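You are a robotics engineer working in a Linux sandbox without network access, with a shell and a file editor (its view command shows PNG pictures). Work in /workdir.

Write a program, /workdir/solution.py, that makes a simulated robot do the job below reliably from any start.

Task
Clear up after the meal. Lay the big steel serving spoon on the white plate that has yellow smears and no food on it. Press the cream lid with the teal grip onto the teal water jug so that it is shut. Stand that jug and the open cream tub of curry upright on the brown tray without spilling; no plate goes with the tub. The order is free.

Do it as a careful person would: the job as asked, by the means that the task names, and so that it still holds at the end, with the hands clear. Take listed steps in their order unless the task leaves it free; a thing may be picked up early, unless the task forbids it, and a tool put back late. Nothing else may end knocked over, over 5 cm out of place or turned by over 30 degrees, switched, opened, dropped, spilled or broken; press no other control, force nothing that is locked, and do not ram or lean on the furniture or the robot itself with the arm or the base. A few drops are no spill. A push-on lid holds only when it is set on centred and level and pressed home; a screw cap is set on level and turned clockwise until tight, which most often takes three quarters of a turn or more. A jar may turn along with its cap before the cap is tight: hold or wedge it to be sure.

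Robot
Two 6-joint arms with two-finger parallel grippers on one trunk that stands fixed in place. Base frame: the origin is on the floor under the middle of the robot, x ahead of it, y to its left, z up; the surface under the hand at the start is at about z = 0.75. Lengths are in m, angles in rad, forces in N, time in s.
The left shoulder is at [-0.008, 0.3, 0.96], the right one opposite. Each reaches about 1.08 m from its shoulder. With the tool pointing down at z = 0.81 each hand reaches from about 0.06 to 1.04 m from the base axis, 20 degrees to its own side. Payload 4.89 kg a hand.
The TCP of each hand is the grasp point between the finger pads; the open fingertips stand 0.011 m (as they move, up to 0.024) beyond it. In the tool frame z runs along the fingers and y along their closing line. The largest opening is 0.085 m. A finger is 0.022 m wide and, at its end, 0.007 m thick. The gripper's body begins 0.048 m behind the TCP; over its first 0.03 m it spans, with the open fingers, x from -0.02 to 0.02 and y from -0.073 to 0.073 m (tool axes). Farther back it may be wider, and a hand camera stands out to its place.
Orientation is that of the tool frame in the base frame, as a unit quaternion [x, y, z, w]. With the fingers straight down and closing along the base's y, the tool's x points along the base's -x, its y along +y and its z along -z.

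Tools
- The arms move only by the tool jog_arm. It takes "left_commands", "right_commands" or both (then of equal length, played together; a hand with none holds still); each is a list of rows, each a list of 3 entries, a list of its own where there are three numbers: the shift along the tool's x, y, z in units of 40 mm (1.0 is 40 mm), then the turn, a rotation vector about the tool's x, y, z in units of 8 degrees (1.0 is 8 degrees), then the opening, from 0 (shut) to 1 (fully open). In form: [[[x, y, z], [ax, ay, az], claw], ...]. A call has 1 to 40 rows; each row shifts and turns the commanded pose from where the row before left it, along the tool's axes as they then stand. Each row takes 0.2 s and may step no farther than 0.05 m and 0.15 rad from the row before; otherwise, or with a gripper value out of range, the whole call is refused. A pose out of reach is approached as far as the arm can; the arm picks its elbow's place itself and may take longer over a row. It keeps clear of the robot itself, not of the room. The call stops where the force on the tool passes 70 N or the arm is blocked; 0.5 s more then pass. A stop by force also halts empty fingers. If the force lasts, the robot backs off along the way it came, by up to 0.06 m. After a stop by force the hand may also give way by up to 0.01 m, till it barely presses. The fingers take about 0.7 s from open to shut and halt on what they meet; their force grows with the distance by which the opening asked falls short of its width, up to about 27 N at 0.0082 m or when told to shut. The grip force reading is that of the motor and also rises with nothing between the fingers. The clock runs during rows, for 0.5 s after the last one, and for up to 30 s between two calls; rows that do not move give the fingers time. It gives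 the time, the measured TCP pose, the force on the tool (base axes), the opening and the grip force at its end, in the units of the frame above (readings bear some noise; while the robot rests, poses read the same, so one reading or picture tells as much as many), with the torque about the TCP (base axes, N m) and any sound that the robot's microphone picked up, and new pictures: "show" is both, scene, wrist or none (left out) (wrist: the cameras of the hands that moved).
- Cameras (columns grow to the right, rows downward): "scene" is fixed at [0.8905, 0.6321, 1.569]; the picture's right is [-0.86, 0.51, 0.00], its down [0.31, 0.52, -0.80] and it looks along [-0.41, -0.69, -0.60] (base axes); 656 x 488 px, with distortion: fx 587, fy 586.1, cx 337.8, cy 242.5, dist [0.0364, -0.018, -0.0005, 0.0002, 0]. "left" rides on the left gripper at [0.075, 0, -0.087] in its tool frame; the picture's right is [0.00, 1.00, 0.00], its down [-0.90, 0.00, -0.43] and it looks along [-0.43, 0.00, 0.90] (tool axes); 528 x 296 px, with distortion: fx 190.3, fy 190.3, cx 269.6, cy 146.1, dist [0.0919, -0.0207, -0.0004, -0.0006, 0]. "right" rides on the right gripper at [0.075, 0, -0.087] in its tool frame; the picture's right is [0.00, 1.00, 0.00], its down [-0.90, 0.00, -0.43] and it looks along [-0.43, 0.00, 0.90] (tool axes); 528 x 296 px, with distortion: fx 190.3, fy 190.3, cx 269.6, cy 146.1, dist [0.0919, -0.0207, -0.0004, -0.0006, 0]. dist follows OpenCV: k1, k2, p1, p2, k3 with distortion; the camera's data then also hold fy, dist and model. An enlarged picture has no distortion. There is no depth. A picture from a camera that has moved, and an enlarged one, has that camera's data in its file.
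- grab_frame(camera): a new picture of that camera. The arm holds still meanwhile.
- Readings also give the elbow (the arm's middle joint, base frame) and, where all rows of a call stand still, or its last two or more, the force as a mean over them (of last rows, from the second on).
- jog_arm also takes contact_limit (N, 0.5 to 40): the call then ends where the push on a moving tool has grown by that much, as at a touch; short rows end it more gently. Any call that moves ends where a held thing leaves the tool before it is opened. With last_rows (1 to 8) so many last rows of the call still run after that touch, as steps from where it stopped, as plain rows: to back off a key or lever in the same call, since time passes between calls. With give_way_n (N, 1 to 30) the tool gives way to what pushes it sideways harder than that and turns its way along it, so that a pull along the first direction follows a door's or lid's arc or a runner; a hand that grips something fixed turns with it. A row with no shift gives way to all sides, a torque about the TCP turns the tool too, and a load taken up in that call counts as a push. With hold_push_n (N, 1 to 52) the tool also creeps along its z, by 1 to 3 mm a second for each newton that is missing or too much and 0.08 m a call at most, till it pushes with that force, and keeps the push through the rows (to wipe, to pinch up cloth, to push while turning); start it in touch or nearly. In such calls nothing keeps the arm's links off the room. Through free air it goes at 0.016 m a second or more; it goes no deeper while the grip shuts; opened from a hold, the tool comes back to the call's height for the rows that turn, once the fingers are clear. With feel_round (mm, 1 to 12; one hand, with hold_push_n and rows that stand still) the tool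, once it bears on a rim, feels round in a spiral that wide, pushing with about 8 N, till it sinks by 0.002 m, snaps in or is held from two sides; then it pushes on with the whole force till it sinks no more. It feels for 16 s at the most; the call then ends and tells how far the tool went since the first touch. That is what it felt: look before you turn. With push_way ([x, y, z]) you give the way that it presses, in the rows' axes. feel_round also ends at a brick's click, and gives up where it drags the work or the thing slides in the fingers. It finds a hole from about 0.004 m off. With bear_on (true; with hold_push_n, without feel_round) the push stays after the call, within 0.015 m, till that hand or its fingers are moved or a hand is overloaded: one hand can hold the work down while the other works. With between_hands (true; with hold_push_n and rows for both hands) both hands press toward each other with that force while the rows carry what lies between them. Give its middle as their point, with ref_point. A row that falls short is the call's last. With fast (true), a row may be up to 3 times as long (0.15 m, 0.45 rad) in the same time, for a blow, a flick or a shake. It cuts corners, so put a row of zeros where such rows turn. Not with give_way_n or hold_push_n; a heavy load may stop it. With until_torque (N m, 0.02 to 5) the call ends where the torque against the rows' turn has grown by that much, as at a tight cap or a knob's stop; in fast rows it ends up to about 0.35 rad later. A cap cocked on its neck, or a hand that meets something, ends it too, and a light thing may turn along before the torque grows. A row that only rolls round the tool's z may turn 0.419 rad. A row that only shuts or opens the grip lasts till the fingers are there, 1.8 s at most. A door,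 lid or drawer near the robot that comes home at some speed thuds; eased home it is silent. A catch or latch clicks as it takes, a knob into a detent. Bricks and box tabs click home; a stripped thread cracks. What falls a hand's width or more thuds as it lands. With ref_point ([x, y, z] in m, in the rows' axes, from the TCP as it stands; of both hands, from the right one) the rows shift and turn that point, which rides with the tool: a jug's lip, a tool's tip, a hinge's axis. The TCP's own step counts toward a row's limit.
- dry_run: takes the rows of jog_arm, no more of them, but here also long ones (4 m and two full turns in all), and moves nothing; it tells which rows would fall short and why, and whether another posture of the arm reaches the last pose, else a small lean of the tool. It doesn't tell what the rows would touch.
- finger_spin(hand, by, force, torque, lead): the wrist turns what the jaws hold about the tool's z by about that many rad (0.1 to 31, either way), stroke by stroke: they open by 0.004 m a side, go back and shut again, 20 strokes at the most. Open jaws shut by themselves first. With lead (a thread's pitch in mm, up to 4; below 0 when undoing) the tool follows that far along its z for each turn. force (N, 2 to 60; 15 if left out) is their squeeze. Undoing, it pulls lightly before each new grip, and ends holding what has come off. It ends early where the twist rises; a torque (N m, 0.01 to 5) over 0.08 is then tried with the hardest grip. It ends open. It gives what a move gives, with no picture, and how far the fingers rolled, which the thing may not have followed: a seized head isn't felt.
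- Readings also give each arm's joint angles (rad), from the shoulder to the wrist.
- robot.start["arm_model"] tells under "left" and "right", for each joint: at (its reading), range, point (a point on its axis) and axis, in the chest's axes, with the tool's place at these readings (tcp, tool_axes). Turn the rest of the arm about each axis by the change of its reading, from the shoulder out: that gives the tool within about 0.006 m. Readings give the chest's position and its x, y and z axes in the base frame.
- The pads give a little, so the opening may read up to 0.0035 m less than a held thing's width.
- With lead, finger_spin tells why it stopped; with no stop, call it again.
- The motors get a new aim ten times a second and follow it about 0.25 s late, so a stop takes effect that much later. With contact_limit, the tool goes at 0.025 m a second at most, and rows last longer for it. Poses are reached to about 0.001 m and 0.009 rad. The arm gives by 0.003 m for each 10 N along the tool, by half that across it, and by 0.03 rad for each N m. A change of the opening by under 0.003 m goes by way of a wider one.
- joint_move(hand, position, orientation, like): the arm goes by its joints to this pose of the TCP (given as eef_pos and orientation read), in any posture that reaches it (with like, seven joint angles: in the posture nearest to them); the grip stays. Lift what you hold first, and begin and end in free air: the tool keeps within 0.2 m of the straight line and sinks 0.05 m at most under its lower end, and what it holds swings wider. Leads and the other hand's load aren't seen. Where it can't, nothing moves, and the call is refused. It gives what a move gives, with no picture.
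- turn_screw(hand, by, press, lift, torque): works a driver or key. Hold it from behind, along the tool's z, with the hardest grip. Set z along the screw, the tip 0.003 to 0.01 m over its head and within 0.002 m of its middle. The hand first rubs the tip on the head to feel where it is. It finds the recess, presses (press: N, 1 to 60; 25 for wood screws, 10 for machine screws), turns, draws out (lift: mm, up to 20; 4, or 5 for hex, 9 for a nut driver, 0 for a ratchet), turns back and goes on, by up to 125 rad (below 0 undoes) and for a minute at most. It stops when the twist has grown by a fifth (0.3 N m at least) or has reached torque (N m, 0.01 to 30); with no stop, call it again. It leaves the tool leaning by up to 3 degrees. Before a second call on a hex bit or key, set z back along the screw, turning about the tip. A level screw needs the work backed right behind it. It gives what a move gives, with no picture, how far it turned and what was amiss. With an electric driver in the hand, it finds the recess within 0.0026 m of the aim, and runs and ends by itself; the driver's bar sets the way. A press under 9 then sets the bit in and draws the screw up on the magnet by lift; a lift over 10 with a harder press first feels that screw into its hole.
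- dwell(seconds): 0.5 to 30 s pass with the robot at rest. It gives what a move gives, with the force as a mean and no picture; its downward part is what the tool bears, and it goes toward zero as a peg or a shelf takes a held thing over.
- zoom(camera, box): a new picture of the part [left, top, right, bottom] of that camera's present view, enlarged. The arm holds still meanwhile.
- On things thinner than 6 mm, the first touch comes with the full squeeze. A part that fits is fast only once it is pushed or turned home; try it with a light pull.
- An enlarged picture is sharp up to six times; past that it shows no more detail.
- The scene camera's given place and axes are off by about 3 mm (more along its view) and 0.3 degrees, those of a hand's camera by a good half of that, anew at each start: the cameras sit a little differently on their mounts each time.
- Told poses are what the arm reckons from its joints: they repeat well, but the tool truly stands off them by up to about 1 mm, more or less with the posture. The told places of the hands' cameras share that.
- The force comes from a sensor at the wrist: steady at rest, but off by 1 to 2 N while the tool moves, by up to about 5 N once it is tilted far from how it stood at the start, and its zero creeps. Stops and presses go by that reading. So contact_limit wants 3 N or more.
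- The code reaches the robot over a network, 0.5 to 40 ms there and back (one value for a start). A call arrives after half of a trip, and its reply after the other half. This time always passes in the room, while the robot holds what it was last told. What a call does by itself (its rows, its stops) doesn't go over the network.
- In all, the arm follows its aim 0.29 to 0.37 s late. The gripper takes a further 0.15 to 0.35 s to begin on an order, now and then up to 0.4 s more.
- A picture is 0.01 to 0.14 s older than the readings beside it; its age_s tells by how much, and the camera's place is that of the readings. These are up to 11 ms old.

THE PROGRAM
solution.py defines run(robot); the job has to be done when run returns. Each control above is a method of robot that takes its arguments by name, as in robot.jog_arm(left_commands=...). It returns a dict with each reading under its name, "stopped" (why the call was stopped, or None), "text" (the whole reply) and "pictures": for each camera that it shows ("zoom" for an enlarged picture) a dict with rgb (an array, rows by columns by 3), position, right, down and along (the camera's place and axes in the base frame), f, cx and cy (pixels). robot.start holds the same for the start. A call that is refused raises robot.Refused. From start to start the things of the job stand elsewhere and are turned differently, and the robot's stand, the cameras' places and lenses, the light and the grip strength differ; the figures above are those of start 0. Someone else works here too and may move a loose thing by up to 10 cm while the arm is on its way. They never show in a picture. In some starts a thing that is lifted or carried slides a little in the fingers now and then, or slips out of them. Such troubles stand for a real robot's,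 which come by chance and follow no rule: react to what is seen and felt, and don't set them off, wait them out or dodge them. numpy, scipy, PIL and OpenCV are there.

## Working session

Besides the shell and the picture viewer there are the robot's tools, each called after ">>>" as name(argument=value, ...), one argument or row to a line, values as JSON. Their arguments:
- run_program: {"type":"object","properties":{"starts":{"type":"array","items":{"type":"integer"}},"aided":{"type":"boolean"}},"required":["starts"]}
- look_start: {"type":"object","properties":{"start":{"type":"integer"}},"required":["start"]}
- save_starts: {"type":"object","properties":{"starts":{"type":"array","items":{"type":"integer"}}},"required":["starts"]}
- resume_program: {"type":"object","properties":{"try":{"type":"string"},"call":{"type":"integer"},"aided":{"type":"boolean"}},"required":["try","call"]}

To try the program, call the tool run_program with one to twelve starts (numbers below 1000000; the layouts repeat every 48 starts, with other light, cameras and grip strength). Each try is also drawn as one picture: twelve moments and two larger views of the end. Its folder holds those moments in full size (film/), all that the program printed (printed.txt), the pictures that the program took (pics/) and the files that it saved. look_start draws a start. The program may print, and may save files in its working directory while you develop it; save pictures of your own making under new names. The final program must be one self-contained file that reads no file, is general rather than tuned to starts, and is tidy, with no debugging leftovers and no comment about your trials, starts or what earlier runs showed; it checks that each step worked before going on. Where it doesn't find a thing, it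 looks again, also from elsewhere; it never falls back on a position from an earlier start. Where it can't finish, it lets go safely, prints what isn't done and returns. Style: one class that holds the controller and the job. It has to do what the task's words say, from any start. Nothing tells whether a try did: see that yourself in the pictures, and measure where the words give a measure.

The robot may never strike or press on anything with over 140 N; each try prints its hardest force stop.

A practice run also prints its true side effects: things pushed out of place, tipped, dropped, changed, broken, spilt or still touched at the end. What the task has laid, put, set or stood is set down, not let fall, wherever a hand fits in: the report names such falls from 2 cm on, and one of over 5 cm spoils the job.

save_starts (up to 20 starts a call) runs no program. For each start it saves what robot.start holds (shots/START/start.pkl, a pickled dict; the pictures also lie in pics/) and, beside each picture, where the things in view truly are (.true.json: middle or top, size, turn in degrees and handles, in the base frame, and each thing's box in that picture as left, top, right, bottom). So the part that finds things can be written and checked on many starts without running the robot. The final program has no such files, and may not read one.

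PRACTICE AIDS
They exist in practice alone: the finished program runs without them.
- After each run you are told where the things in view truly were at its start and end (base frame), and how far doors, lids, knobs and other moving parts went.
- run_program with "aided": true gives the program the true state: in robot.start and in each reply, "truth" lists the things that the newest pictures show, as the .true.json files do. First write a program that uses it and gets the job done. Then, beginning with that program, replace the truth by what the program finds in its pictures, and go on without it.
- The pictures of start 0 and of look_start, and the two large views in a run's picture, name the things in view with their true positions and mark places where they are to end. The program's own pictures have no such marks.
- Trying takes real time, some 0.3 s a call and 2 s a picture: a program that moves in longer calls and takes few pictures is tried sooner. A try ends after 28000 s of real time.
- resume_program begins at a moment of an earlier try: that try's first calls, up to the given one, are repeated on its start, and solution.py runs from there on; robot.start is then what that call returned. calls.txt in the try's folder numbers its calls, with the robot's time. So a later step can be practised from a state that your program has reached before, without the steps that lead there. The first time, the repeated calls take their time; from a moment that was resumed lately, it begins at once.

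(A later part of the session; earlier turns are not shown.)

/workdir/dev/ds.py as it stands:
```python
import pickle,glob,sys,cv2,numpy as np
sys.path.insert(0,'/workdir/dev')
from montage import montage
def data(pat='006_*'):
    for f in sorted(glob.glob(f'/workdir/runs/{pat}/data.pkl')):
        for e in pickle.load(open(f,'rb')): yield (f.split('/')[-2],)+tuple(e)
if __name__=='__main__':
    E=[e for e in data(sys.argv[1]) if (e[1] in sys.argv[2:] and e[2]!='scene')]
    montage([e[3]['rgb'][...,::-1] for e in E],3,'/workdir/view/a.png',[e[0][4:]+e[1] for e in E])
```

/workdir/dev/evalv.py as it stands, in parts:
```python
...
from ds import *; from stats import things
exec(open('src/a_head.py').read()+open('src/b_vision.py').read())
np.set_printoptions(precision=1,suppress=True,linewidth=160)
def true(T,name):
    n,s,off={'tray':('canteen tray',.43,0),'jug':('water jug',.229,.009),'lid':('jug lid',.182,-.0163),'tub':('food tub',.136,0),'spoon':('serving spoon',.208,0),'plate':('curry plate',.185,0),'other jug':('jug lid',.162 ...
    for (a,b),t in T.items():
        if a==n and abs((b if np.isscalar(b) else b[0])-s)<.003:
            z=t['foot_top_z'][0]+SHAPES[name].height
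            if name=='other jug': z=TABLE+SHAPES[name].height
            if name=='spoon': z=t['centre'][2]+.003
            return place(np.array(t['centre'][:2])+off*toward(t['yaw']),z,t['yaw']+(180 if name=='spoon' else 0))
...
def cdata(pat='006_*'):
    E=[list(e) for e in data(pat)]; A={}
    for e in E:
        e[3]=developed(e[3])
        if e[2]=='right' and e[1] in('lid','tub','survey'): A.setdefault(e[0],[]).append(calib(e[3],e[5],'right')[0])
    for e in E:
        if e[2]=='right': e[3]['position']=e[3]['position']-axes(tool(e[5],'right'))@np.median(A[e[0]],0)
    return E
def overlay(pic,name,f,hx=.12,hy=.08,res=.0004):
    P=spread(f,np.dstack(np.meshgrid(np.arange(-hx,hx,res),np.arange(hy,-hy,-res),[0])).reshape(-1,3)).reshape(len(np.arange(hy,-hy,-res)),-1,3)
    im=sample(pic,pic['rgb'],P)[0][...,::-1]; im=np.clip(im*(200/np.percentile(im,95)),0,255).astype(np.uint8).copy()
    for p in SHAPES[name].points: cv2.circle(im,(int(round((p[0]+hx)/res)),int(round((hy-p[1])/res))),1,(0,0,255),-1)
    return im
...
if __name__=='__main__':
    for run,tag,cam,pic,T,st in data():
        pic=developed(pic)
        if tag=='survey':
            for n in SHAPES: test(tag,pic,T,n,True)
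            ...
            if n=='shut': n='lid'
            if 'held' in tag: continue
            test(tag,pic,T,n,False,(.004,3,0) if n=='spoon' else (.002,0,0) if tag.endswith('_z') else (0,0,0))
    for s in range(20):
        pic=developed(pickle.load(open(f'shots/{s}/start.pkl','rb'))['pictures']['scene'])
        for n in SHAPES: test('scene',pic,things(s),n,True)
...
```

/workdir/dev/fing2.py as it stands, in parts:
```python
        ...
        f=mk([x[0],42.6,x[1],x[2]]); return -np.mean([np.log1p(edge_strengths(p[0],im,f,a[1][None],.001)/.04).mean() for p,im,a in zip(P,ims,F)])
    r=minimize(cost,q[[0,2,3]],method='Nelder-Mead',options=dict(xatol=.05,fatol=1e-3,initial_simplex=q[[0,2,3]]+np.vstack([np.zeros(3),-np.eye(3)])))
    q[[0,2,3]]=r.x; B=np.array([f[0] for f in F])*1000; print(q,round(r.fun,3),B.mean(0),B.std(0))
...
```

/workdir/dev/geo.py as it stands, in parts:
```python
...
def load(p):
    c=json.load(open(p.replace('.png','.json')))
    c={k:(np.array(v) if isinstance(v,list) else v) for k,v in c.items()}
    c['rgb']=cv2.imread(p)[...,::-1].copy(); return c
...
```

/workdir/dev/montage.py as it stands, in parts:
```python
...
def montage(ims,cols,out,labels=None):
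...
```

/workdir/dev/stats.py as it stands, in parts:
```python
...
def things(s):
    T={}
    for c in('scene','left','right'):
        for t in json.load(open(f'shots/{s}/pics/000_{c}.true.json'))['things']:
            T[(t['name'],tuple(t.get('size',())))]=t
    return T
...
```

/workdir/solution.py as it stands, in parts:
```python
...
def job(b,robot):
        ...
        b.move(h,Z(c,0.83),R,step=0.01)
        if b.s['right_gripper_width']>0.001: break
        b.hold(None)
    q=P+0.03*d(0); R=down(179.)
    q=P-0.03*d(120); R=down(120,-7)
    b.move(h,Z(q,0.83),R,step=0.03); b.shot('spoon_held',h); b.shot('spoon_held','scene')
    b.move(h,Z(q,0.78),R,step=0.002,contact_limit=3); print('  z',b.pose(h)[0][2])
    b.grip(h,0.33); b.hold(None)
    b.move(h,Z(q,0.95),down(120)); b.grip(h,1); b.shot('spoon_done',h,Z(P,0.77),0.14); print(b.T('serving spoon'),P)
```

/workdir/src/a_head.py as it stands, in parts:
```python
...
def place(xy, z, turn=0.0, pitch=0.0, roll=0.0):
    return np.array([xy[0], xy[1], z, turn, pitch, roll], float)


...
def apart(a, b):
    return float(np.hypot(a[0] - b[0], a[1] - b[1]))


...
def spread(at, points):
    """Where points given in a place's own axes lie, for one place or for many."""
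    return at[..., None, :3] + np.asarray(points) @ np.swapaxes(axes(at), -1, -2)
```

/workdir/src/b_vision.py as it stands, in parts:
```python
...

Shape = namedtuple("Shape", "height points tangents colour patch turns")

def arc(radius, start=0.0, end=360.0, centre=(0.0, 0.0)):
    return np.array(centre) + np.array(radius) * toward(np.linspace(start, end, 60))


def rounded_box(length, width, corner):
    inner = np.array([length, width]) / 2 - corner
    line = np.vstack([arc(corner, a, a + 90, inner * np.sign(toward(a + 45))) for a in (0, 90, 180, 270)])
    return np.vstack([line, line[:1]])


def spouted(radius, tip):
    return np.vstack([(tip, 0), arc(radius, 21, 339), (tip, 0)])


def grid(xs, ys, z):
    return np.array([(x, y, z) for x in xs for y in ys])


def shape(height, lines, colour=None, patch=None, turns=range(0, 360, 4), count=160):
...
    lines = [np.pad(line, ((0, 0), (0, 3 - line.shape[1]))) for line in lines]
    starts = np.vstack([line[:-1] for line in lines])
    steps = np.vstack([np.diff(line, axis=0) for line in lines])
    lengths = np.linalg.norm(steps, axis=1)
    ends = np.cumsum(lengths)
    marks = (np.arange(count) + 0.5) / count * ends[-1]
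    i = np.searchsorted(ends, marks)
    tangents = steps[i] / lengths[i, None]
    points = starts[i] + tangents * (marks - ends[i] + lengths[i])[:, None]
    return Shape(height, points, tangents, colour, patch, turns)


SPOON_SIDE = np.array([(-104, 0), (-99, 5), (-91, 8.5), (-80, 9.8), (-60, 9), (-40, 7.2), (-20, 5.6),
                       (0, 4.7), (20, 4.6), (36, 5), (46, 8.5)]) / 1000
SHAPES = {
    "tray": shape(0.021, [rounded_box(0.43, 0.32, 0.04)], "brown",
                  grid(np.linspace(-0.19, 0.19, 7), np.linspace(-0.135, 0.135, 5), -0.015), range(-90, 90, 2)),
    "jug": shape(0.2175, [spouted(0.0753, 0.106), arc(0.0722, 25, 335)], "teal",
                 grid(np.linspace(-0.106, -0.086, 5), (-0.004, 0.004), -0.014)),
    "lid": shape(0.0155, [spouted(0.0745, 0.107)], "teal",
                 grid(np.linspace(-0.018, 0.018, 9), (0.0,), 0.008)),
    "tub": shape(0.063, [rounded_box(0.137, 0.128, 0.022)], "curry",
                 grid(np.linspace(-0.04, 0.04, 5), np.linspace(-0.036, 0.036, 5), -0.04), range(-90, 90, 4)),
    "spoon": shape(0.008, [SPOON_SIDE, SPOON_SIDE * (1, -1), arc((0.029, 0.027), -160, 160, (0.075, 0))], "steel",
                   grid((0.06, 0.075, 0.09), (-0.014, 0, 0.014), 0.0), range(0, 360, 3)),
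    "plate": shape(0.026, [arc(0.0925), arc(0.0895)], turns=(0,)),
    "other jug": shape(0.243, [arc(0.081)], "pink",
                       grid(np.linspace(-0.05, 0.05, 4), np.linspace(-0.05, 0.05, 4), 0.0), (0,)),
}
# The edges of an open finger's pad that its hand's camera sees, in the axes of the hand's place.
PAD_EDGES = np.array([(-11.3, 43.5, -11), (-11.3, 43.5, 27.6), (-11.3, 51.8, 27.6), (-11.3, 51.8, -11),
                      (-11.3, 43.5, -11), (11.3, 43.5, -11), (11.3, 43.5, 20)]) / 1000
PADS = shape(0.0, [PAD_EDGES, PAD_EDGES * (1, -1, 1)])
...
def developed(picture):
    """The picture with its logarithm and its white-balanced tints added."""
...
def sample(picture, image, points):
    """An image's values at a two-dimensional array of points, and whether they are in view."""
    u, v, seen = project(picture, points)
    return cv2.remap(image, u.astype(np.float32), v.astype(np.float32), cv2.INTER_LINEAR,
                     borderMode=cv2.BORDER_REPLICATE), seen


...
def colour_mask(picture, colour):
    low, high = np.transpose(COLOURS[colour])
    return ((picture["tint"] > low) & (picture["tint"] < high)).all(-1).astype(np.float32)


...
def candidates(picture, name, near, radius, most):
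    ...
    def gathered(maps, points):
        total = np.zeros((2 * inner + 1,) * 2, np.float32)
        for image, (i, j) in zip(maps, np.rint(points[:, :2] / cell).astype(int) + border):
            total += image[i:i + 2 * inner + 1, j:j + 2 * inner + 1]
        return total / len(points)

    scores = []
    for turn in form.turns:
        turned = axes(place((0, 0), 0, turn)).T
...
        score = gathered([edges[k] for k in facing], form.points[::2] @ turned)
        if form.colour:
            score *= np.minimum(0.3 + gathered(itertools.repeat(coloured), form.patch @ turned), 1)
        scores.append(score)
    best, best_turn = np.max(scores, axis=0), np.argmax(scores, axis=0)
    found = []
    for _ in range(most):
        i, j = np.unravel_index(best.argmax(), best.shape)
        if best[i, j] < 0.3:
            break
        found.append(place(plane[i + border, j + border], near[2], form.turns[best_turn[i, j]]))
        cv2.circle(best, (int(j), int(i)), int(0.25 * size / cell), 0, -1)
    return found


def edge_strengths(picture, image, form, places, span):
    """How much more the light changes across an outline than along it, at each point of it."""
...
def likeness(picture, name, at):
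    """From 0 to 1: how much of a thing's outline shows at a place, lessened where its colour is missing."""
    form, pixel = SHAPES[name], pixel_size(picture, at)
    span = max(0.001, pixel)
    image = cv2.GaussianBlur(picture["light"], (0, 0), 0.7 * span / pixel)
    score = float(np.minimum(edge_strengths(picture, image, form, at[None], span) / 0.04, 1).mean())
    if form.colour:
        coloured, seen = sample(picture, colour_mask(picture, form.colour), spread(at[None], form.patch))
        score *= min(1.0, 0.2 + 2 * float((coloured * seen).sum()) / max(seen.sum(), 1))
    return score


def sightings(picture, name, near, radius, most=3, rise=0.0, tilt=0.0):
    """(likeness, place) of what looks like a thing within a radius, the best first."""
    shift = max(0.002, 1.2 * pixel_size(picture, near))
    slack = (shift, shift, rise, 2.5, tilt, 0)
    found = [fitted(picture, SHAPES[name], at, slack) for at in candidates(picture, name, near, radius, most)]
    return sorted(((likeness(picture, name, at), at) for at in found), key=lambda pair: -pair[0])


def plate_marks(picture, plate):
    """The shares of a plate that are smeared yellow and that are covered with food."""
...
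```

View /workdir/view/a.png

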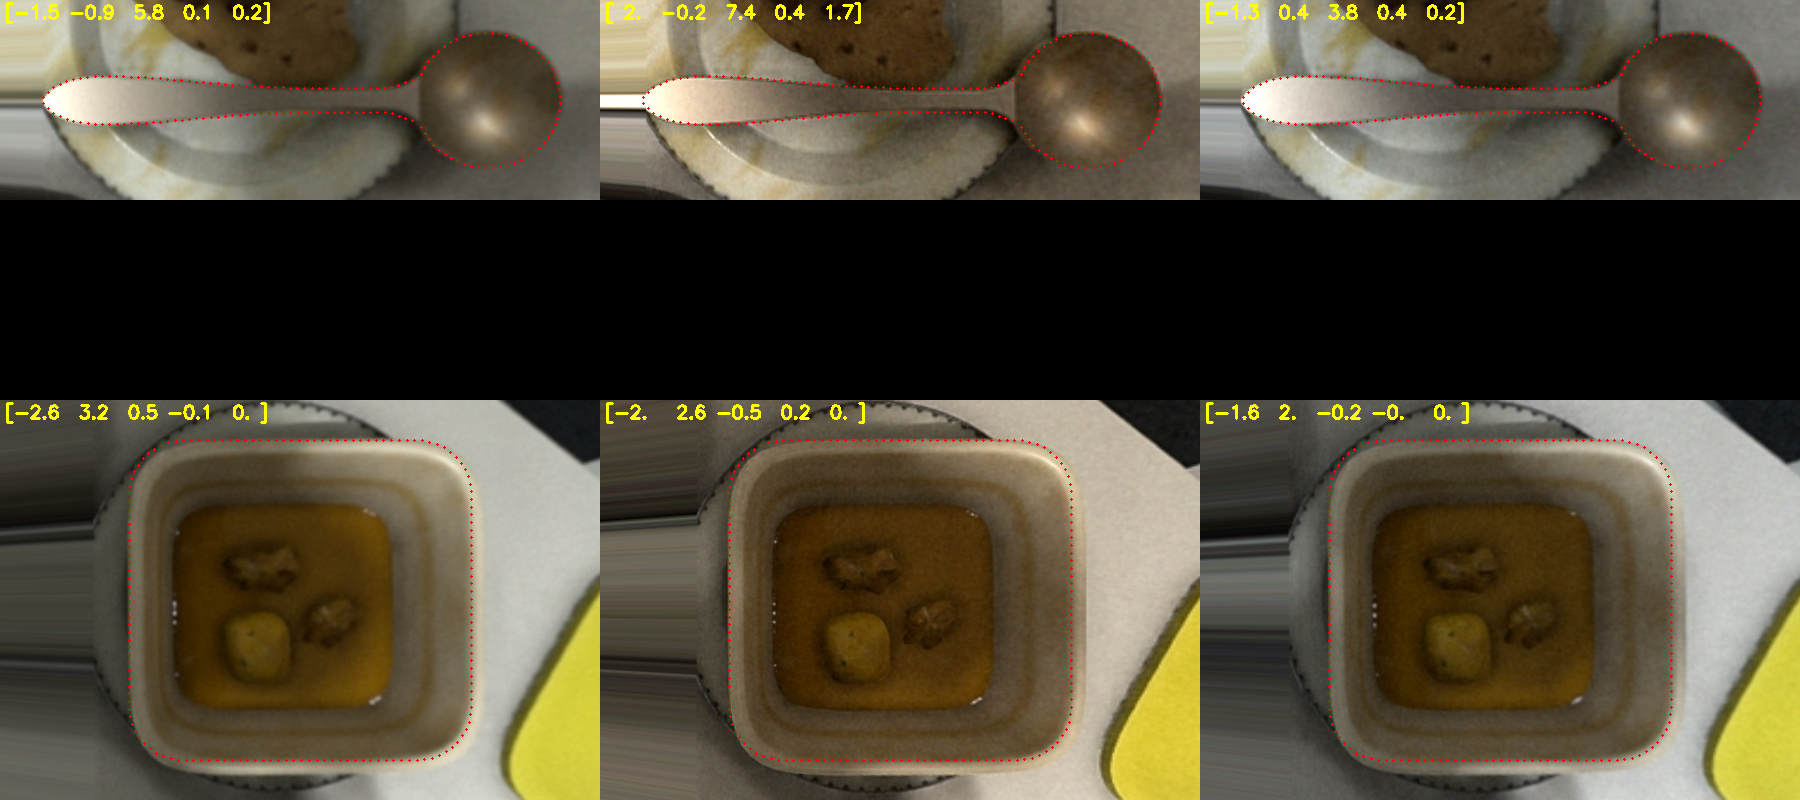

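```bash
cd /workdir && cat > dev/t2.py <<'E'
import sys; sys.path.insert(0,'dev')
from evalv import *
from scipy.optimize import minimize
E=cdata()
def tune(name,tags,mk,q0,fix=lambda t,tag:t,span=.001):
    V=[(e[3],cv2.GaussianBlur(e[3]['light'],(0,0),.8),fix(true(e[4],name),e[1])) for e in E if e[1] in tags and e[2]=='right']
    cost=lambda q:-np.mean([np.log1p(edge_strengths(p,im,mk(q/1000),t[None],span)/.04).mean() for p,im,t in V])
    q0=np.array(q0,float)
    for k in range(2): r=minimize(cost,q0,method='Nelder-Mead',options=dict(xatol=.1,fatol=1e-3,maxfev=500,initial_simplex=q0+np.vstack([0*q0,np.eye(len(q0))]))); q0=r.x
    print(name,r.x,r.fun); SHAPES[name]=SHAPES[name]._replace(points=mk(r.x/1000).points,tangents=mk(r.x/1000).tangents); return V
V=tune('tub',['tub_z'],lambda q:shape(0,[rounded_box(*q[:3]),rounded_box(*q[3:])]),[142,133,24,132,123,19])
a=overlay(V[0][0],'tub',V[0][2])
def sp(q):
    s=SPOON_SIDE*(1,q[0]*100); s[:,0]=np.interp(s[:,0],[-.104,.046],[q[1],q[2]-q[3]])
    return shape(0,[s,s*(1,-1),arc((q[3],q[4]),-160,160,(q[2],0))])
V=tune('spoon',['spoon_z','spoon','spoon_done','spoon_done_z'],sp,[10,-106,77,29.5,27.5],lambda t,tag:t+[0,0,.0015,0,6 if 'done' in tag else -2,0])
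b=np.vstack([overlay(V[i][0],'spoon',V[i][2],hy=.04) for i in(0,2)])
for p,im,t in V[:12]:
    f=sightings(p,'spoon',t*[1,1,1,1,0,0],.02,1,.004,3)[0]; print(round(f[0],2),(f[1]-t)[:3]*1000,f[1][4].round(1))
pic=developed(pickle.load(open(f'shots/13/start.pkl','rb'))['pictures']['scene'])
c=overlay(pic,'tray',true(things(13),'tray'),.3,.2,.001)
e=[e for e in E if e[1]=='survey'][0]; d=overlay(e[3],'tray',true(e[4],'tray'),.3,.2,.001)
montage([a,b,c,d],2,'view/a.png')
E
python3 dev/t2.py
```

```text
tub [140.5 133.6  26.5 129.9 122.5  22.2] -1.505879282951355
spoon [  10.  -104.7   74.9   28.9   27.3] -0.9978546500205994
0.79 [0.5 0.1 4. ] 1.3
0.8 [ 0.2 -1.3  3.2] -0.1
0.78 [ 2.2 -1.6  1.8] 4.7
0.7 [ 1.7 -1.5  0.1] 5.2
0.71 [1.4 1.2 5.2] 0.8
0.71 [1.1 1.  3.5] 0.1
0.78 [ 3.4 -3.9  6.1] 3.9
0.66 [ 1.3 -1.  -3.3] 2.8
0.77 [-0.5  0.9  3.3] 1.6
0.76 [-0.6 -0.4  4.2] 1.4
0.79 [-1.1 -1.6 -2.5] 3.0
0.69 [-0.5 -2.2 -2.7] 2.9
```

View /workdir/view/a.png

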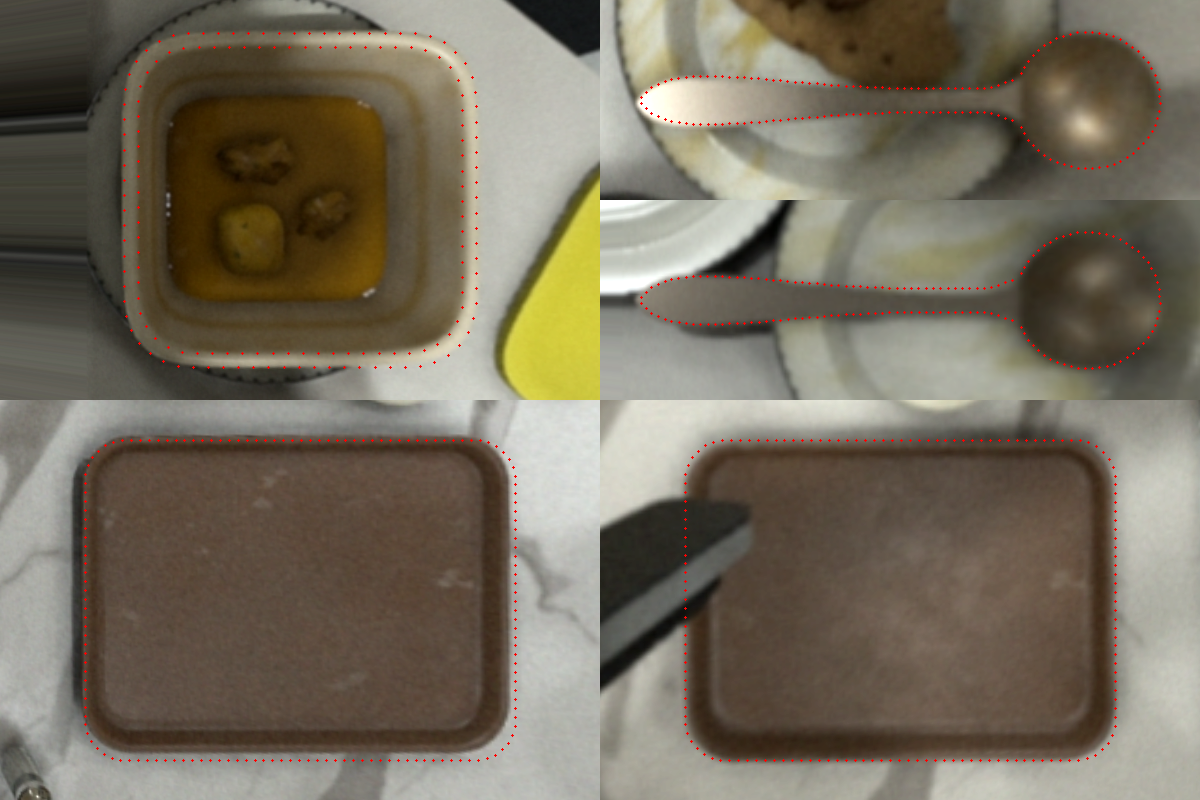

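```bash
cd /workdir && python3 - <<'E'
s=open('src/b_vision.py').read()
s=s.replace('"height points tangents colour patch turns"','"height points tangents colour patch halo turns"')
s=s.replace('''def shape(height, lines, colour=None, patch=None, turns=range(0, 360, 4), count=160):
    """An outline, `height` over what the thing stands on, and points where it shows a colour."""
    lines = [np.pad(line, ((0, 0), (0, 3 - line.shape[1]))) for line in lines]
''','''def level(points, z):
    return np.c_[points, np.full(len(points), z)]


def traced(lines, count):
    """Evenly spaced points of some lines, with their tangents."""
    lines = [line if line.shape[1] == 3 else level(line, 0.0) for line in lines]
''')
s=s.replace('''    points = starts[i] + tangents * (marks - ends[i] + lengths[i])[:, None]
    return Shape(height, points, tangents, colour, patch, turns)
''','''    return starts[i] + tangents * (marks - ends[i] + lengths[i])[:, None], tangents


def dotted(line, z, count=16):
    return traced([level(line, z)], count)[0]


def shape(height, lines, colour=None, patch=None, halo=None, turns=range(0, 360, 4)):
    """An outline, `height` over what the thing stands on. Its colour shows on the patch, not on the halo."""
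    return Shape(height, *traced(lines, 180), colour, patch, halo, turns)
''')
a=s.index('SHAPES = {'); b=s.index("# The edges of an open")
s=s[:a]+'''SHAPES = {
    "tray": shape(0.02, [rounded_box(0.428, 0.318, 0.042), level(rounded_box(0.392, 0.282, 0.03), -0.016)], "brown",
                  dotted(rounded_box(0.41, 0.3, 0.04), 0, 32), dotted(rounded_box(0.45, 0.34, 0.05), 0, 32),
                  range(-90, 90, 2)),
    "jug": shape(0.218, [spouted(0.0753, 0.106), arc(0.0722, 25, 335)], "teal",
                 grid(np.linspace(-0.106, -0.086, 5), (-0.004, 0.004), -0.014), dotted(arc(0.045), -0.014)),
    "lid": shape(0.016, [spouted(0.0745, 0.107)], "teal",
                 grid(np.linspace(-0.018, 0.018, 9), (0,), 0.008), dotted(arc(0.042), 0.008)),
    "tub": shape(0.063, [rounded_box(0.141, 0.1335, 0.026), rounded_box(0.13, 0.1225, 0.022)], "curry",
                 grid(np.linspace(-0.04, 0.04, 5), np.linspace(-0.036, 0.036, 5), -0.04),
                 dotted(rounded_box(0.135, 0.128, 0.022), -0.04), range(-90, 90, 4)),
    "spoon": shape(0.008, [SPOON_SIDE, SPOON_SIDE * (1, -1), arc((0.029, 0.0273), -160, 160, (0.075, 0))], "steel",
                   dotted(arc(0.018, centre=(0.075, 0)), 0), dotted(arc(0.038, -150, 150, (0.075, 0)), 0),
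                   range(0, 360, 3)),
    "plate": shape(0.027, [arc(0.0925), arc(0.0895)], turns=(0,)),
    "other jug": shape(0.243, [arc(0.081)], "pink", dotted(arc(0.065), 0), dotted(arc(0.1), 0), (0,)),
}
'''+s[b:]
s=s.replace('(-104, 0), (-99, 5)','(-105, 0), (-100, 5)')
s=s.replace('''            score *= np.minimum(0.3 + gathered(itertools.repeat(coloured), form.patch @ turned), 1)
''','''            patch, halo = (gathered(itertools.repeat(coloured), p @ turned) for p in (form.patch, form.halo))
            score *= (0.3 + 0.7 * patch) * (1 - 0.7 * halo)
''').replace('best[i, j] < 0.3','best[i, j] < 0.2')
a=s.index('        coloured, seen = sample(picture, colour_mask(picture, form.colour), spread'); b=s.index('    return score\n')
s=s[:a]+'''        mask = colour_mask(picture, form.colour)
        patch, halo = (coloured[seen].sum() / max(seen.sum(), 1) for coloured, seen in
                       (sample(picture, mask, spread(at[None], p)) for p in (form.patch, form.halo)))
        score *= min(1.0, 0.2 + 1.6 * patch) * (1 - 0.7 * halo)
'''+s[b:]
open('src/b_vision.py','w').write(s)
s=open('dev/evalv.py').read()
s=s.replace("""in data():
        pic=developed(pic)
""","in cdata():\n").replace("(.002,0,0) if tag.endswith('_z') else","")
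s=s.replace("if 'held' in tag: continue","if 'held' in tag or '_' not in tag: continue")
s+='''
    for run,tag,cam,pic,T,st in cdata():
        if tag in('survey2','plate_z'):
            t=true(T,'plate'); print(tag,[(round(l,2),)+tuple((100*np.array(plate_marks(pic,p))).astype(int).tolist())+(('T',) if apart(p,t)<.02 else ()) for l,p in sightings(pic,'plate',t if 'z' in tag else place((.55,-.1),t[2]),.02 if 'z' in tag else .5,1 if 'z' in tag else 6)])
'''
s=s.replace("(round(l,2),)","(round(float(l),2),)")
open('dev/evalv.py','w').write(s)
E
python3 dev/evalv.py
```

```text
Traceback (most recent call last):
  File "/workdir/dev/evalv.py", line 50, in <module>
    for n in SHAPES: test(tag,pic,T,n,True)
                     ~~~~^^^^^^^^^^^^^^^^^^
  File "/workdir/dev/evalv.py", line 36, in test
    s=sightings(pic,name,place((.55,0),t[2]) if wide else t+[.01,-.01,0,0,0,0],.65 if wide else .13,6 if name in('plate','spoon') and wide else 3,*slack[:2])
  File "<string>", line 292, in sightings
  File "<string>", line 229, in candidates
  File "<string>", line 229, in <genexpr>
  File "<string>", line 220, in gathered
ValueError: operands could not be broadcast together with shapes (403,403) (402,403) (403,403) 
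```

```bash
cd /workdir && ls -la . src dev && cat src/a_head.py src/b_vision.py
```

```text
.:
total 48
drwxr-xr-x  9 agent agent 4096 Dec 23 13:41 .
drwxr-xr-x 22 root  root  4096 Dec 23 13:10 ..
drwxr-xr-x  2 agent agent 4096 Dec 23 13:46 dev
drwxr-xr-x  2 agent agent 4096 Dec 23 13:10 pics
drwxr-xr-x 12 agent agent 4096 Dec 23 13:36 runs
drwxr-xr-x 22 agent agent 4096 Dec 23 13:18 shots
-rw-r--r--  1 agent agent 9362 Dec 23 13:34 solution.py
drwxr-xr-x  2 agent agent 4096 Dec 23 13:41 src
drwxr-xr-x  3 agent agent 4096 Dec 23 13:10 start0
drwxr-xr-x  2 agent agent 4096 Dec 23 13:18 view

dev:
total 60
drwxr-xr-x 2 agent agent 4096 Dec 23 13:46 .
drwxr-xr-x 9 agent agent 4096 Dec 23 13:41 ..
-rw-r--r-- 1 agent agent 3909 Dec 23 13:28 base.py
-rw-r--r-- 1 agent agent 2158 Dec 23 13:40 col.py
-rw-r--r-- 1 agent agent  473 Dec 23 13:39 ds.py
-rw-r--r-- 1 agent agent 4154 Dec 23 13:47 evalv.py
-rw-r--r-- 1 agent agent 1084 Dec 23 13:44 fing.py
-rw-r--r-- 1 agent agent 1734 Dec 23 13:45 fing2.py
-rw-r--r-- 1 agent agent 1803 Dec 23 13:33 geo.py
-rw-r--r-- 1 agent agent  716 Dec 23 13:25 montage.py
-rwxr-xr-x 1 agent agent  280 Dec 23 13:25 show.sh
-rw-r--r-- 1 agent agent 1129 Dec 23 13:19 stats.py
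-rw-r--r-- 1 agent agent  896 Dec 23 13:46 t1.py
-rw-r--r-- 1 agent agent 1650 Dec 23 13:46 t2.py

src:
total 24
drwxr-xr-x 2 agent agent  4096 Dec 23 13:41 .
drwxr-xr-x 9 agent agent  4096 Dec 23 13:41 ..
-rw-r--r-- 1 agent agent  1717 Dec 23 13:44 a_head.py
-rw-r--r-- 1 agent agent 11988 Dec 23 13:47 b_vision.py
"""Clear up after the meal: jug and curry tub onto the tray, lid onto the jug, spoon onto its plate.

Things are found by matching their outlines and colours in the pictures.
A place is (x, y, z, turn, pitch, roll): of a thing's outline, or of a hand's TCP.
At (0, 0, 0) a hand points down and closes along y, with its camera on the near side.
Lengths are in m, angles in degrees, forces in N.
"""
import itertools
from collections import namedtuple

import cv2
import numpy as np
from scipy.spatial.transform import Rotation

TABLE = 0.75
TRAY_FLOOR = TABLE + 0.004
HANDS = ("left", "right")


# ---------------------------------------------------------------- geometry

def place(xy, z, turn=0.0, pitch=0.0, roll=0.0):
    return np.array([xy[0], xy[1], z, turn, pitch, roll], float)


def raised(at, by):
    return at + np.array([0, 0, by, 0, 0, 0])


def toward(angle):
    return np.stack([np.cos(np.radians(angle)), np.sin(np.radians(angle))], -1)


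def bearing(vector):
    return np.degrees(np.arctan2(vector[..., 1], vector[..., 0]))


def wrapped(angle):
    return (angle + 180.0) % 360.0 - 180.0


def unit(vectors):
    return vectors / np.linalg.norm(vectors, axis=-1, keepdims=True)


def apart(a, b):
    return float(np.hypot(a[0] - b[0], a[1] - b[1]))


def axes(at):
    """Rotation matrices of one place or of many. A positive pitch lowers the +x end."""
    return Rotation.from_euler("ZYX", at[..., 3:], degrees=True).as_matrix()


def tool_axes(at):
    return axes(at) * np.array([-1.0, 1.0, -1.0])


def spread(at, points):
    """Where points given in a place's own axes lie, for one place or for many."""
    return at[..., None, :3] + np.asarray(points) @ np.swapaxes(axes(at), -1, -2)


# ---------------------------------------------------------------- what the things look like

Shape = namedtuple("Shape", "height points tangents colour patch halo turns")


def arc(radius, start=0.0, end=360.0, centre=(0.0, 0.0)):
    return np.array(centre) + np.array(radius) * toward(np.linspace(start, end, 60))


def rounded_box(length, width, corner):
    inner = np.array([length, width]) / 2 - corner
    line = np.vstack([arc(corner, a, a + 90, inner * np.sign(toward(a + 45))) for a in (0, 90, 180, 270)])
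    return np.vstack([line, line[:1]])


def spouted(radius, tip):
    return np.vstack([(tip, 0), arc(radius, 21, 339), (tip, 0)])


def grid(xs, ys, z):
    return np.array([(x, y, z) for x in xs for y in ys])


def level(points, z):
    return np.c_[points, np.full(len(points), z)]


def traced(lines, count):
    """Evenly spaced points of some lines, with their tangents."""
    lines = [line if line.shape[1] == 3 else level(line, 0.0) for line in lines]
    starts = np.vstack([line[:-1] for line in lines])
    steps = np.vstack([np.diff(line, axis=0) for line in lines])
    lengths = np.linalg.norm(steps, axis=1)
    ends = np.cumsum(lengths)
    marks = (np.arange(count) + 0.5) / count * ends[-1]
    i = np.searchsorted(ends, marks)
    tangents = steps[i] / lengths[i, None]
    return starts[i] + tangents * (marks - ends[i] + lengths[i])[:, None], tangents


def dotted(line, z, count=16):
    return traced([level(line, z)], count)[0]


def shape(height, lines, colour=None, patch=None, halo=None, turns=range(0, 360, 4)):
    """An outline, `height` over what the thing stands on. Its colour shows on the patch, not on the halo."""
    return Shape(height, *traced(lines, 180), colour, patch, halo, turns)


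SPOON_SIDE = np.array([(-105, 0), (-100, 5), (-91, 8.5), (-80, 9.8), (-60, 9), (-40, 7.2), (-20, 5.6),
                       (0, 4.7), (20, 4.6), (36, 5), (46, 8.5)]) / 1000
SHAPES = {
    "tray": shape(0.02, [rounded_box(0.428, 0.318, 0.042), level(rounded_box(0.392, 0.282, 0.03), -0.016)], "brown",
                  dotted(rounded_box(0.41, 0.3, 0.04), 0, 32), dotted(rounded_box(0.45, 0.34, 0.05), 0, 32),
                  range(-90, 90, 2)),
    "jug": shape(0.218, [spouted(0.0753, 0.106), arc(0.0722, 25, 335)], "teal",
                 grid(np.linspace(-0.106, -0.086, 5), (-0.004, 0.004), -0.014), dotted(arc(0.045), -0.014)),
    "lid": shape(0.016, [spouted(0.0745, 0.107)], "teal",
                 grid(np.linspace(-0.018, 0.018, 9), (0,), 0.008), dotted(arc(0.042), 0.008)),
    "tub": shape(0.063, [rounded_box(0.141, 0.1335, 0.026), rounded_box(0.13, 0.1225, 0.022)], "curry",
                 grid(np.linspace(-0.04, 0.04, 5), np.linspace(-0.036, 0.036, 5), -0.04),
                 dotted(rounded_box(0.135, 0.128, 0.022), -0.04), range(-90, 90, 4)),
    "spoon": shape(0.008, [SPOON_SIDE, SPOON_SIDE * (1, -1), arc((0.029, 0.0273), -160, 160, (0.075, 0))], "steel",
                   dotted(arc(0.018, centre=(0.075, 0)), 0), dotted(arc(0.038, -150, 150, (0.075, 0)), 0),
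                   range(0, 360, 3)),
    "plate": shape(0.027, [arc(0.0925), arc(0.0895)], turns=(0,)),
    "other jug": shape(0.243, [arc(0.081)], "pink", dotted(arc(0.065), 0), dotted(arc(0.1), 0), (0,)),
}
# The edges of an open finger's pad that its hand's camera sees, in the axes of the hand's place.
PAD_EDGES = np.array([(-11.3, 43.5, -11), (-11.3, 43.5, 27.6), (-11.3, 51.8, 27.6), (-11.3, 51.8, -11),
                      (-11.3, 43.5, -11), (11.3, 43.5, -11), (11.3, 43.5, 20)]) / 1000
PADS = shape(0.0, [PAD_EDGES, PAD_EDGES * (1, -1, 1)])
# Bounds of log(red / green) and of log(green / blue), with the light's own tint taken out.
COLOURS = {
    "teal": ((-2.0, -0.14), (-0.13, 0.2)),
    "curry": ((0.1, 0.7), (0.7, 9.0)),
    "brown": ((0.07, 0.38), (0.02, 0.33)),
    "pink": ((0.17, 0.6), (-0.25, 0.04)),
    "steel": ((0.04, 0.25), (0.07, 0.45)),
}


# ---------------------------------------------------------------- finding things in pictures

def developed(picture):
    """The picture with its logarithm and its white-balanced tints added."""
    light = np.log(picture["rgb"].astype(np.float32) + 6)
    smooth = cv2.GaussianBlur(light, (0, 0), 0.9)
    tint = smooth[..., :2] - smooth[..., 1:]
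    pale = (smooth[..., 1] >= np.percentile(smooth[..., 1], 60)) & (np.abs(tint).max(-1) < 0.3)
    if pale.any():
        tint = tint - np.median(tint[pale], axis=0)
    return dict(picture, light=light, tint=tint)


def project(picture, points):
    """Column and row of points in a picture, and whether they are in view."""
    rays = points - picture["position"]
    depth = np.maximum(rays @ picture["along"], 1e-3)
    x, y = rays @ picture["right"] / depth, rays @ picture["down"] / depth
    r2 = np.minimum(x * x + y * y, 3.0)
    k1, k2, p1, p2, k3 = picture.get("dist", np.zeros(5))
    radial = 1 + r2 * (k1 + r2 * (k2 + r2 * k3))
    u = picture["cx"] - 0.5 + picture["f"] * (x * radial + 2 * p1 * x * y + p2 * (r2 + 2 * x * x))
    v = picture["cy"] - 0.5 + picture.get("fy", picture["f"]) * (y * radial + p1 * (r2 + 2 * y * y) + 2 * p2 * x * y)
    rows, columns = picture["rgb"].shape[:2]
    return u, v, (r2 < 3.0) & (u > 1) & (u < columns - 2) & (v > 1) & (v < rows - 2)


def sample(picture, image, points):
    """An image's values at a two-dimensional array of points, and whether they are in view."""
    u, v, seen = project(picture, points)
    return cv2.remap(image, u.astype(np.float32), v.astype(np.float32), cv2.INTER_LINEAR,
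                     borderMode=cv2.BORDER_REPLICATE), seen


def pixel_size(picture, at):
    return float(np.linalg.norm(at[:3] - picture["position"]) / picture["f"])


def level_grid(at, count, cell):
    """A square of level points round a place; x grows along its first index, y along its second."""
    offsets = np.arange(-count, count + 1) * cell
    return np.dstack(np.meshgrid(at[0] + offsets, at[1] + offsets, [at[2]], indexing="ij"))


def colour_mask(picture, colour):
    low, high = np.transpose(COLOURS[colour])
    return ((picture["tint"] > low) & (picture["tint"] < high)).all(-1).astype(np.float32)


def edge_maps(picture, plane, blur, ways):
    """For each of so many directions, how clearly an edge faces that way at each point of a plane."""
    top, seen = sample(picture, cv2.GaussianBlur(picture["light"], (0, 0), blur), plane)
    gx, gy = (cv2.Sobel(top, cv2.CV_32F, *order, scale=1 / 8) for order in ((0, 1), (1, 0)))
    cos, sin = (gx * gx - gy * gy).mean(-1), (2 * gx * gy).mean(-1)
    power = np.hypot(cos, sin) + 1e-12
    clear = power / (power + 0.012 ** 2) * cv2.erode(seen.astype(np.float32), None)
    return [cv2.dilate(clear * np.maximum((cos * c + sin * s) / power, 0) ** 6, np.ones((3, 3)))
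            for c, s in toward(np.arange(ways) * 360 / ways).astype(np.float32)]


def candidates(picture, name, near, radius, most):
    """The places within a radius, at the same height, where a thing's outline and colour fit best."""
    form, ways = SHAPES[name], 18
    size = np.linalg.norm(form.points, axis=1).max() + 0.01
    cell = max(0.9 * pixel_size(picture, near), size / 70, radius / 200)
    inner, border = int(radius / cell) + 1, int(size / cell) + 2
    plane = level_grid(near, inner + border, cell)
    edges = edge_maps(picture, plane, max(0.6, 0.5 * cell / pixel_size(picture, near)), ways)
    if form.colour:
        coloured = np.multiply(*sample(picture, colour_mask(picture, form.colour), plane + (0, 0, form.patch[0, 2])))

    def gathered(maps, points):
        total = np.zeros((2 * inner + 1,) * 2, np.float32)
        for image, (i, j) in zip(maps, np.rint(points[:, :2] / cell).astype(int) + border):
            total += image[i:i + 2 * inner + 1, j:j + 2 * inner + 1]
        return total / len(points)

    scores = []
    for turn in form.turns:
        turned = axes(place((0, 0), 0, turn)).T
        facing = np.rint((bearing(form.tangents[::2] @ turned) + 90) * ways / 180).astype(int) % ways
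        score = gathered([edges[k] for k in facing], form.points[::2] @ turned)
        if form.colour:
            patch, halo = (gathered(itertools.repeat(coloured), p @ turned) for p in (form.patch, form.halo))
            score *= (0.3 + 0.7 * patch) * (1 - 0.7 * halo)
        scores.append(score)
    best, best_turn = np.max(scores, axis=0), np.argmax(scores, axis=0)
    found = []
    for _ in range(most):
        i, j = np.unravel_index(best.argmax(), best.shape)
        if best[i, j] < 0.2:
            break
        found.append(place(plane[i + border, j + border], near[2], form.turns[best_turn[i, j]]))
        cv2.circle(best, (int(j), int(i)), int(0.25 * size / cell), 0, -1)
    return found


def edge_strengths(picture, image, form, places, span):
    """How much more the light changes across an outline than along it, at each point of it."""
    points = spread(places, form.points)
    rays = unit(points - picture["position"])
    across = unit(np.cross(rays, form.tangents @ np.swapaxes(axes(places), -1, -2)))

    def change(way):
        (a, seen), (b, _) = (sample(picture, image, points + s * way) for s in (span, -span))
        return np.sqrt(((a - b) ** 2).mean(-1)) * seen

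    return np.maximum(change(across) - 2 * change(np.cross(rays, across)), 0)


def fitted(picture, form, at, slack):
    """A place moved onto the picture's edges; `slack` is how far each of its six numbers may be off."""
    pixel = pixel_size(picture, at)
    random = np.random.default_rng(0)
    sight = (at[:2] - picture["position"][:2]) / (at[2] - picture["position"][2])
    for span, share in ((max(0.002, 1.3 * pixel), 1.0), (max(0.0007, 0.8 * pixel), 0.4)):
        image = cv2.GaussianBlur(picture["light"], (0, 0), 0.7 * span / pixel)
        width = np.multiply(slack, share)
        for _ in range(8):
            steps = random.normal(size=(120, 6)) * width
            tries = at + steps
            tries[:, :2] += steps[:, 2:3] * sight
            scores = np.log1p(edge_strengths(picture, image, form, tries, span) / 0.04).mean(-1)
            best = np.argsort(scores)[-15:]
            at, width = tries[best].mean(0), 0.3 * width + 0.7 * np.sqrt((steps[best] ** 2).mean(0))
    return at


def likeness(picture, name, at):
    """From 0 to 1: how much of a thing's outline shows at a place, lessened where its colour is missing."""
    form, pixel = SHAPES[name], pixel_size(picture, at)
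    span = max(0.001, pixel)
    image = cv2.GaussianBlur(picture["light"], (0, 0), 0.7 * span / pixel)
    score = float(np.minimum(edge_strengths(picture, image, form, at[None], span) / 0.04, 1).mean())
    if form.colour:
        mask = colour_mask(picture, form.colour)
        patch, halo = (coloured[seen].sum() / max(seen.sum(), 1) for coloured, seen in
                       (sample(picture, mask, spread(at[None], p)) for p in (form.patch, form.halo)))
        score *= min(1.0, 0.2 + 1.6 * patch) * (1 - 0.7 * halo)
    return score


def sightings(picture, name, near, radius, most=3, rise=0.0, tilt=0.0):
    """(likeness, place) of what looks like a thing within a radius, the best first."""
    shift = max(0.002, 1.2 * pixel_size(picture, near))
    slack = (shift, shift, rise, 2.5, tilt, 0)
    found = [fitted(picture, SHAPES[name], at, slack) for at in candidates(picture, name, near, radius, most)]
    return sorted(((likeness(picture, name, at), at) for at in found), key=lambda pair: -pair[0])


def plate_marks(picture, plate):
    """The shares of a plate that are smeared yellow and that are covered with food."""
    plane = level_grid(raised(plate, -0.01), 40, 0.002)
    tint, seen = sample(picture, picture["tint"], plane)
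    inside = seen & (np.linalg.norm(plane[..., :2] - plate[:2], axis=-1) < 0.078)
    red, yellow = cv2.GaussianBlur(tint, (0, 0), 0.8)[inside].T
    food = (red > 0.14) & (yellow > 0.28)
    smeared = ~food & (red > -0.1) & (yellow > np.percentile(yellow, 20) + 0.07)
    return float(smeared.mean()), float(food.mean())
```

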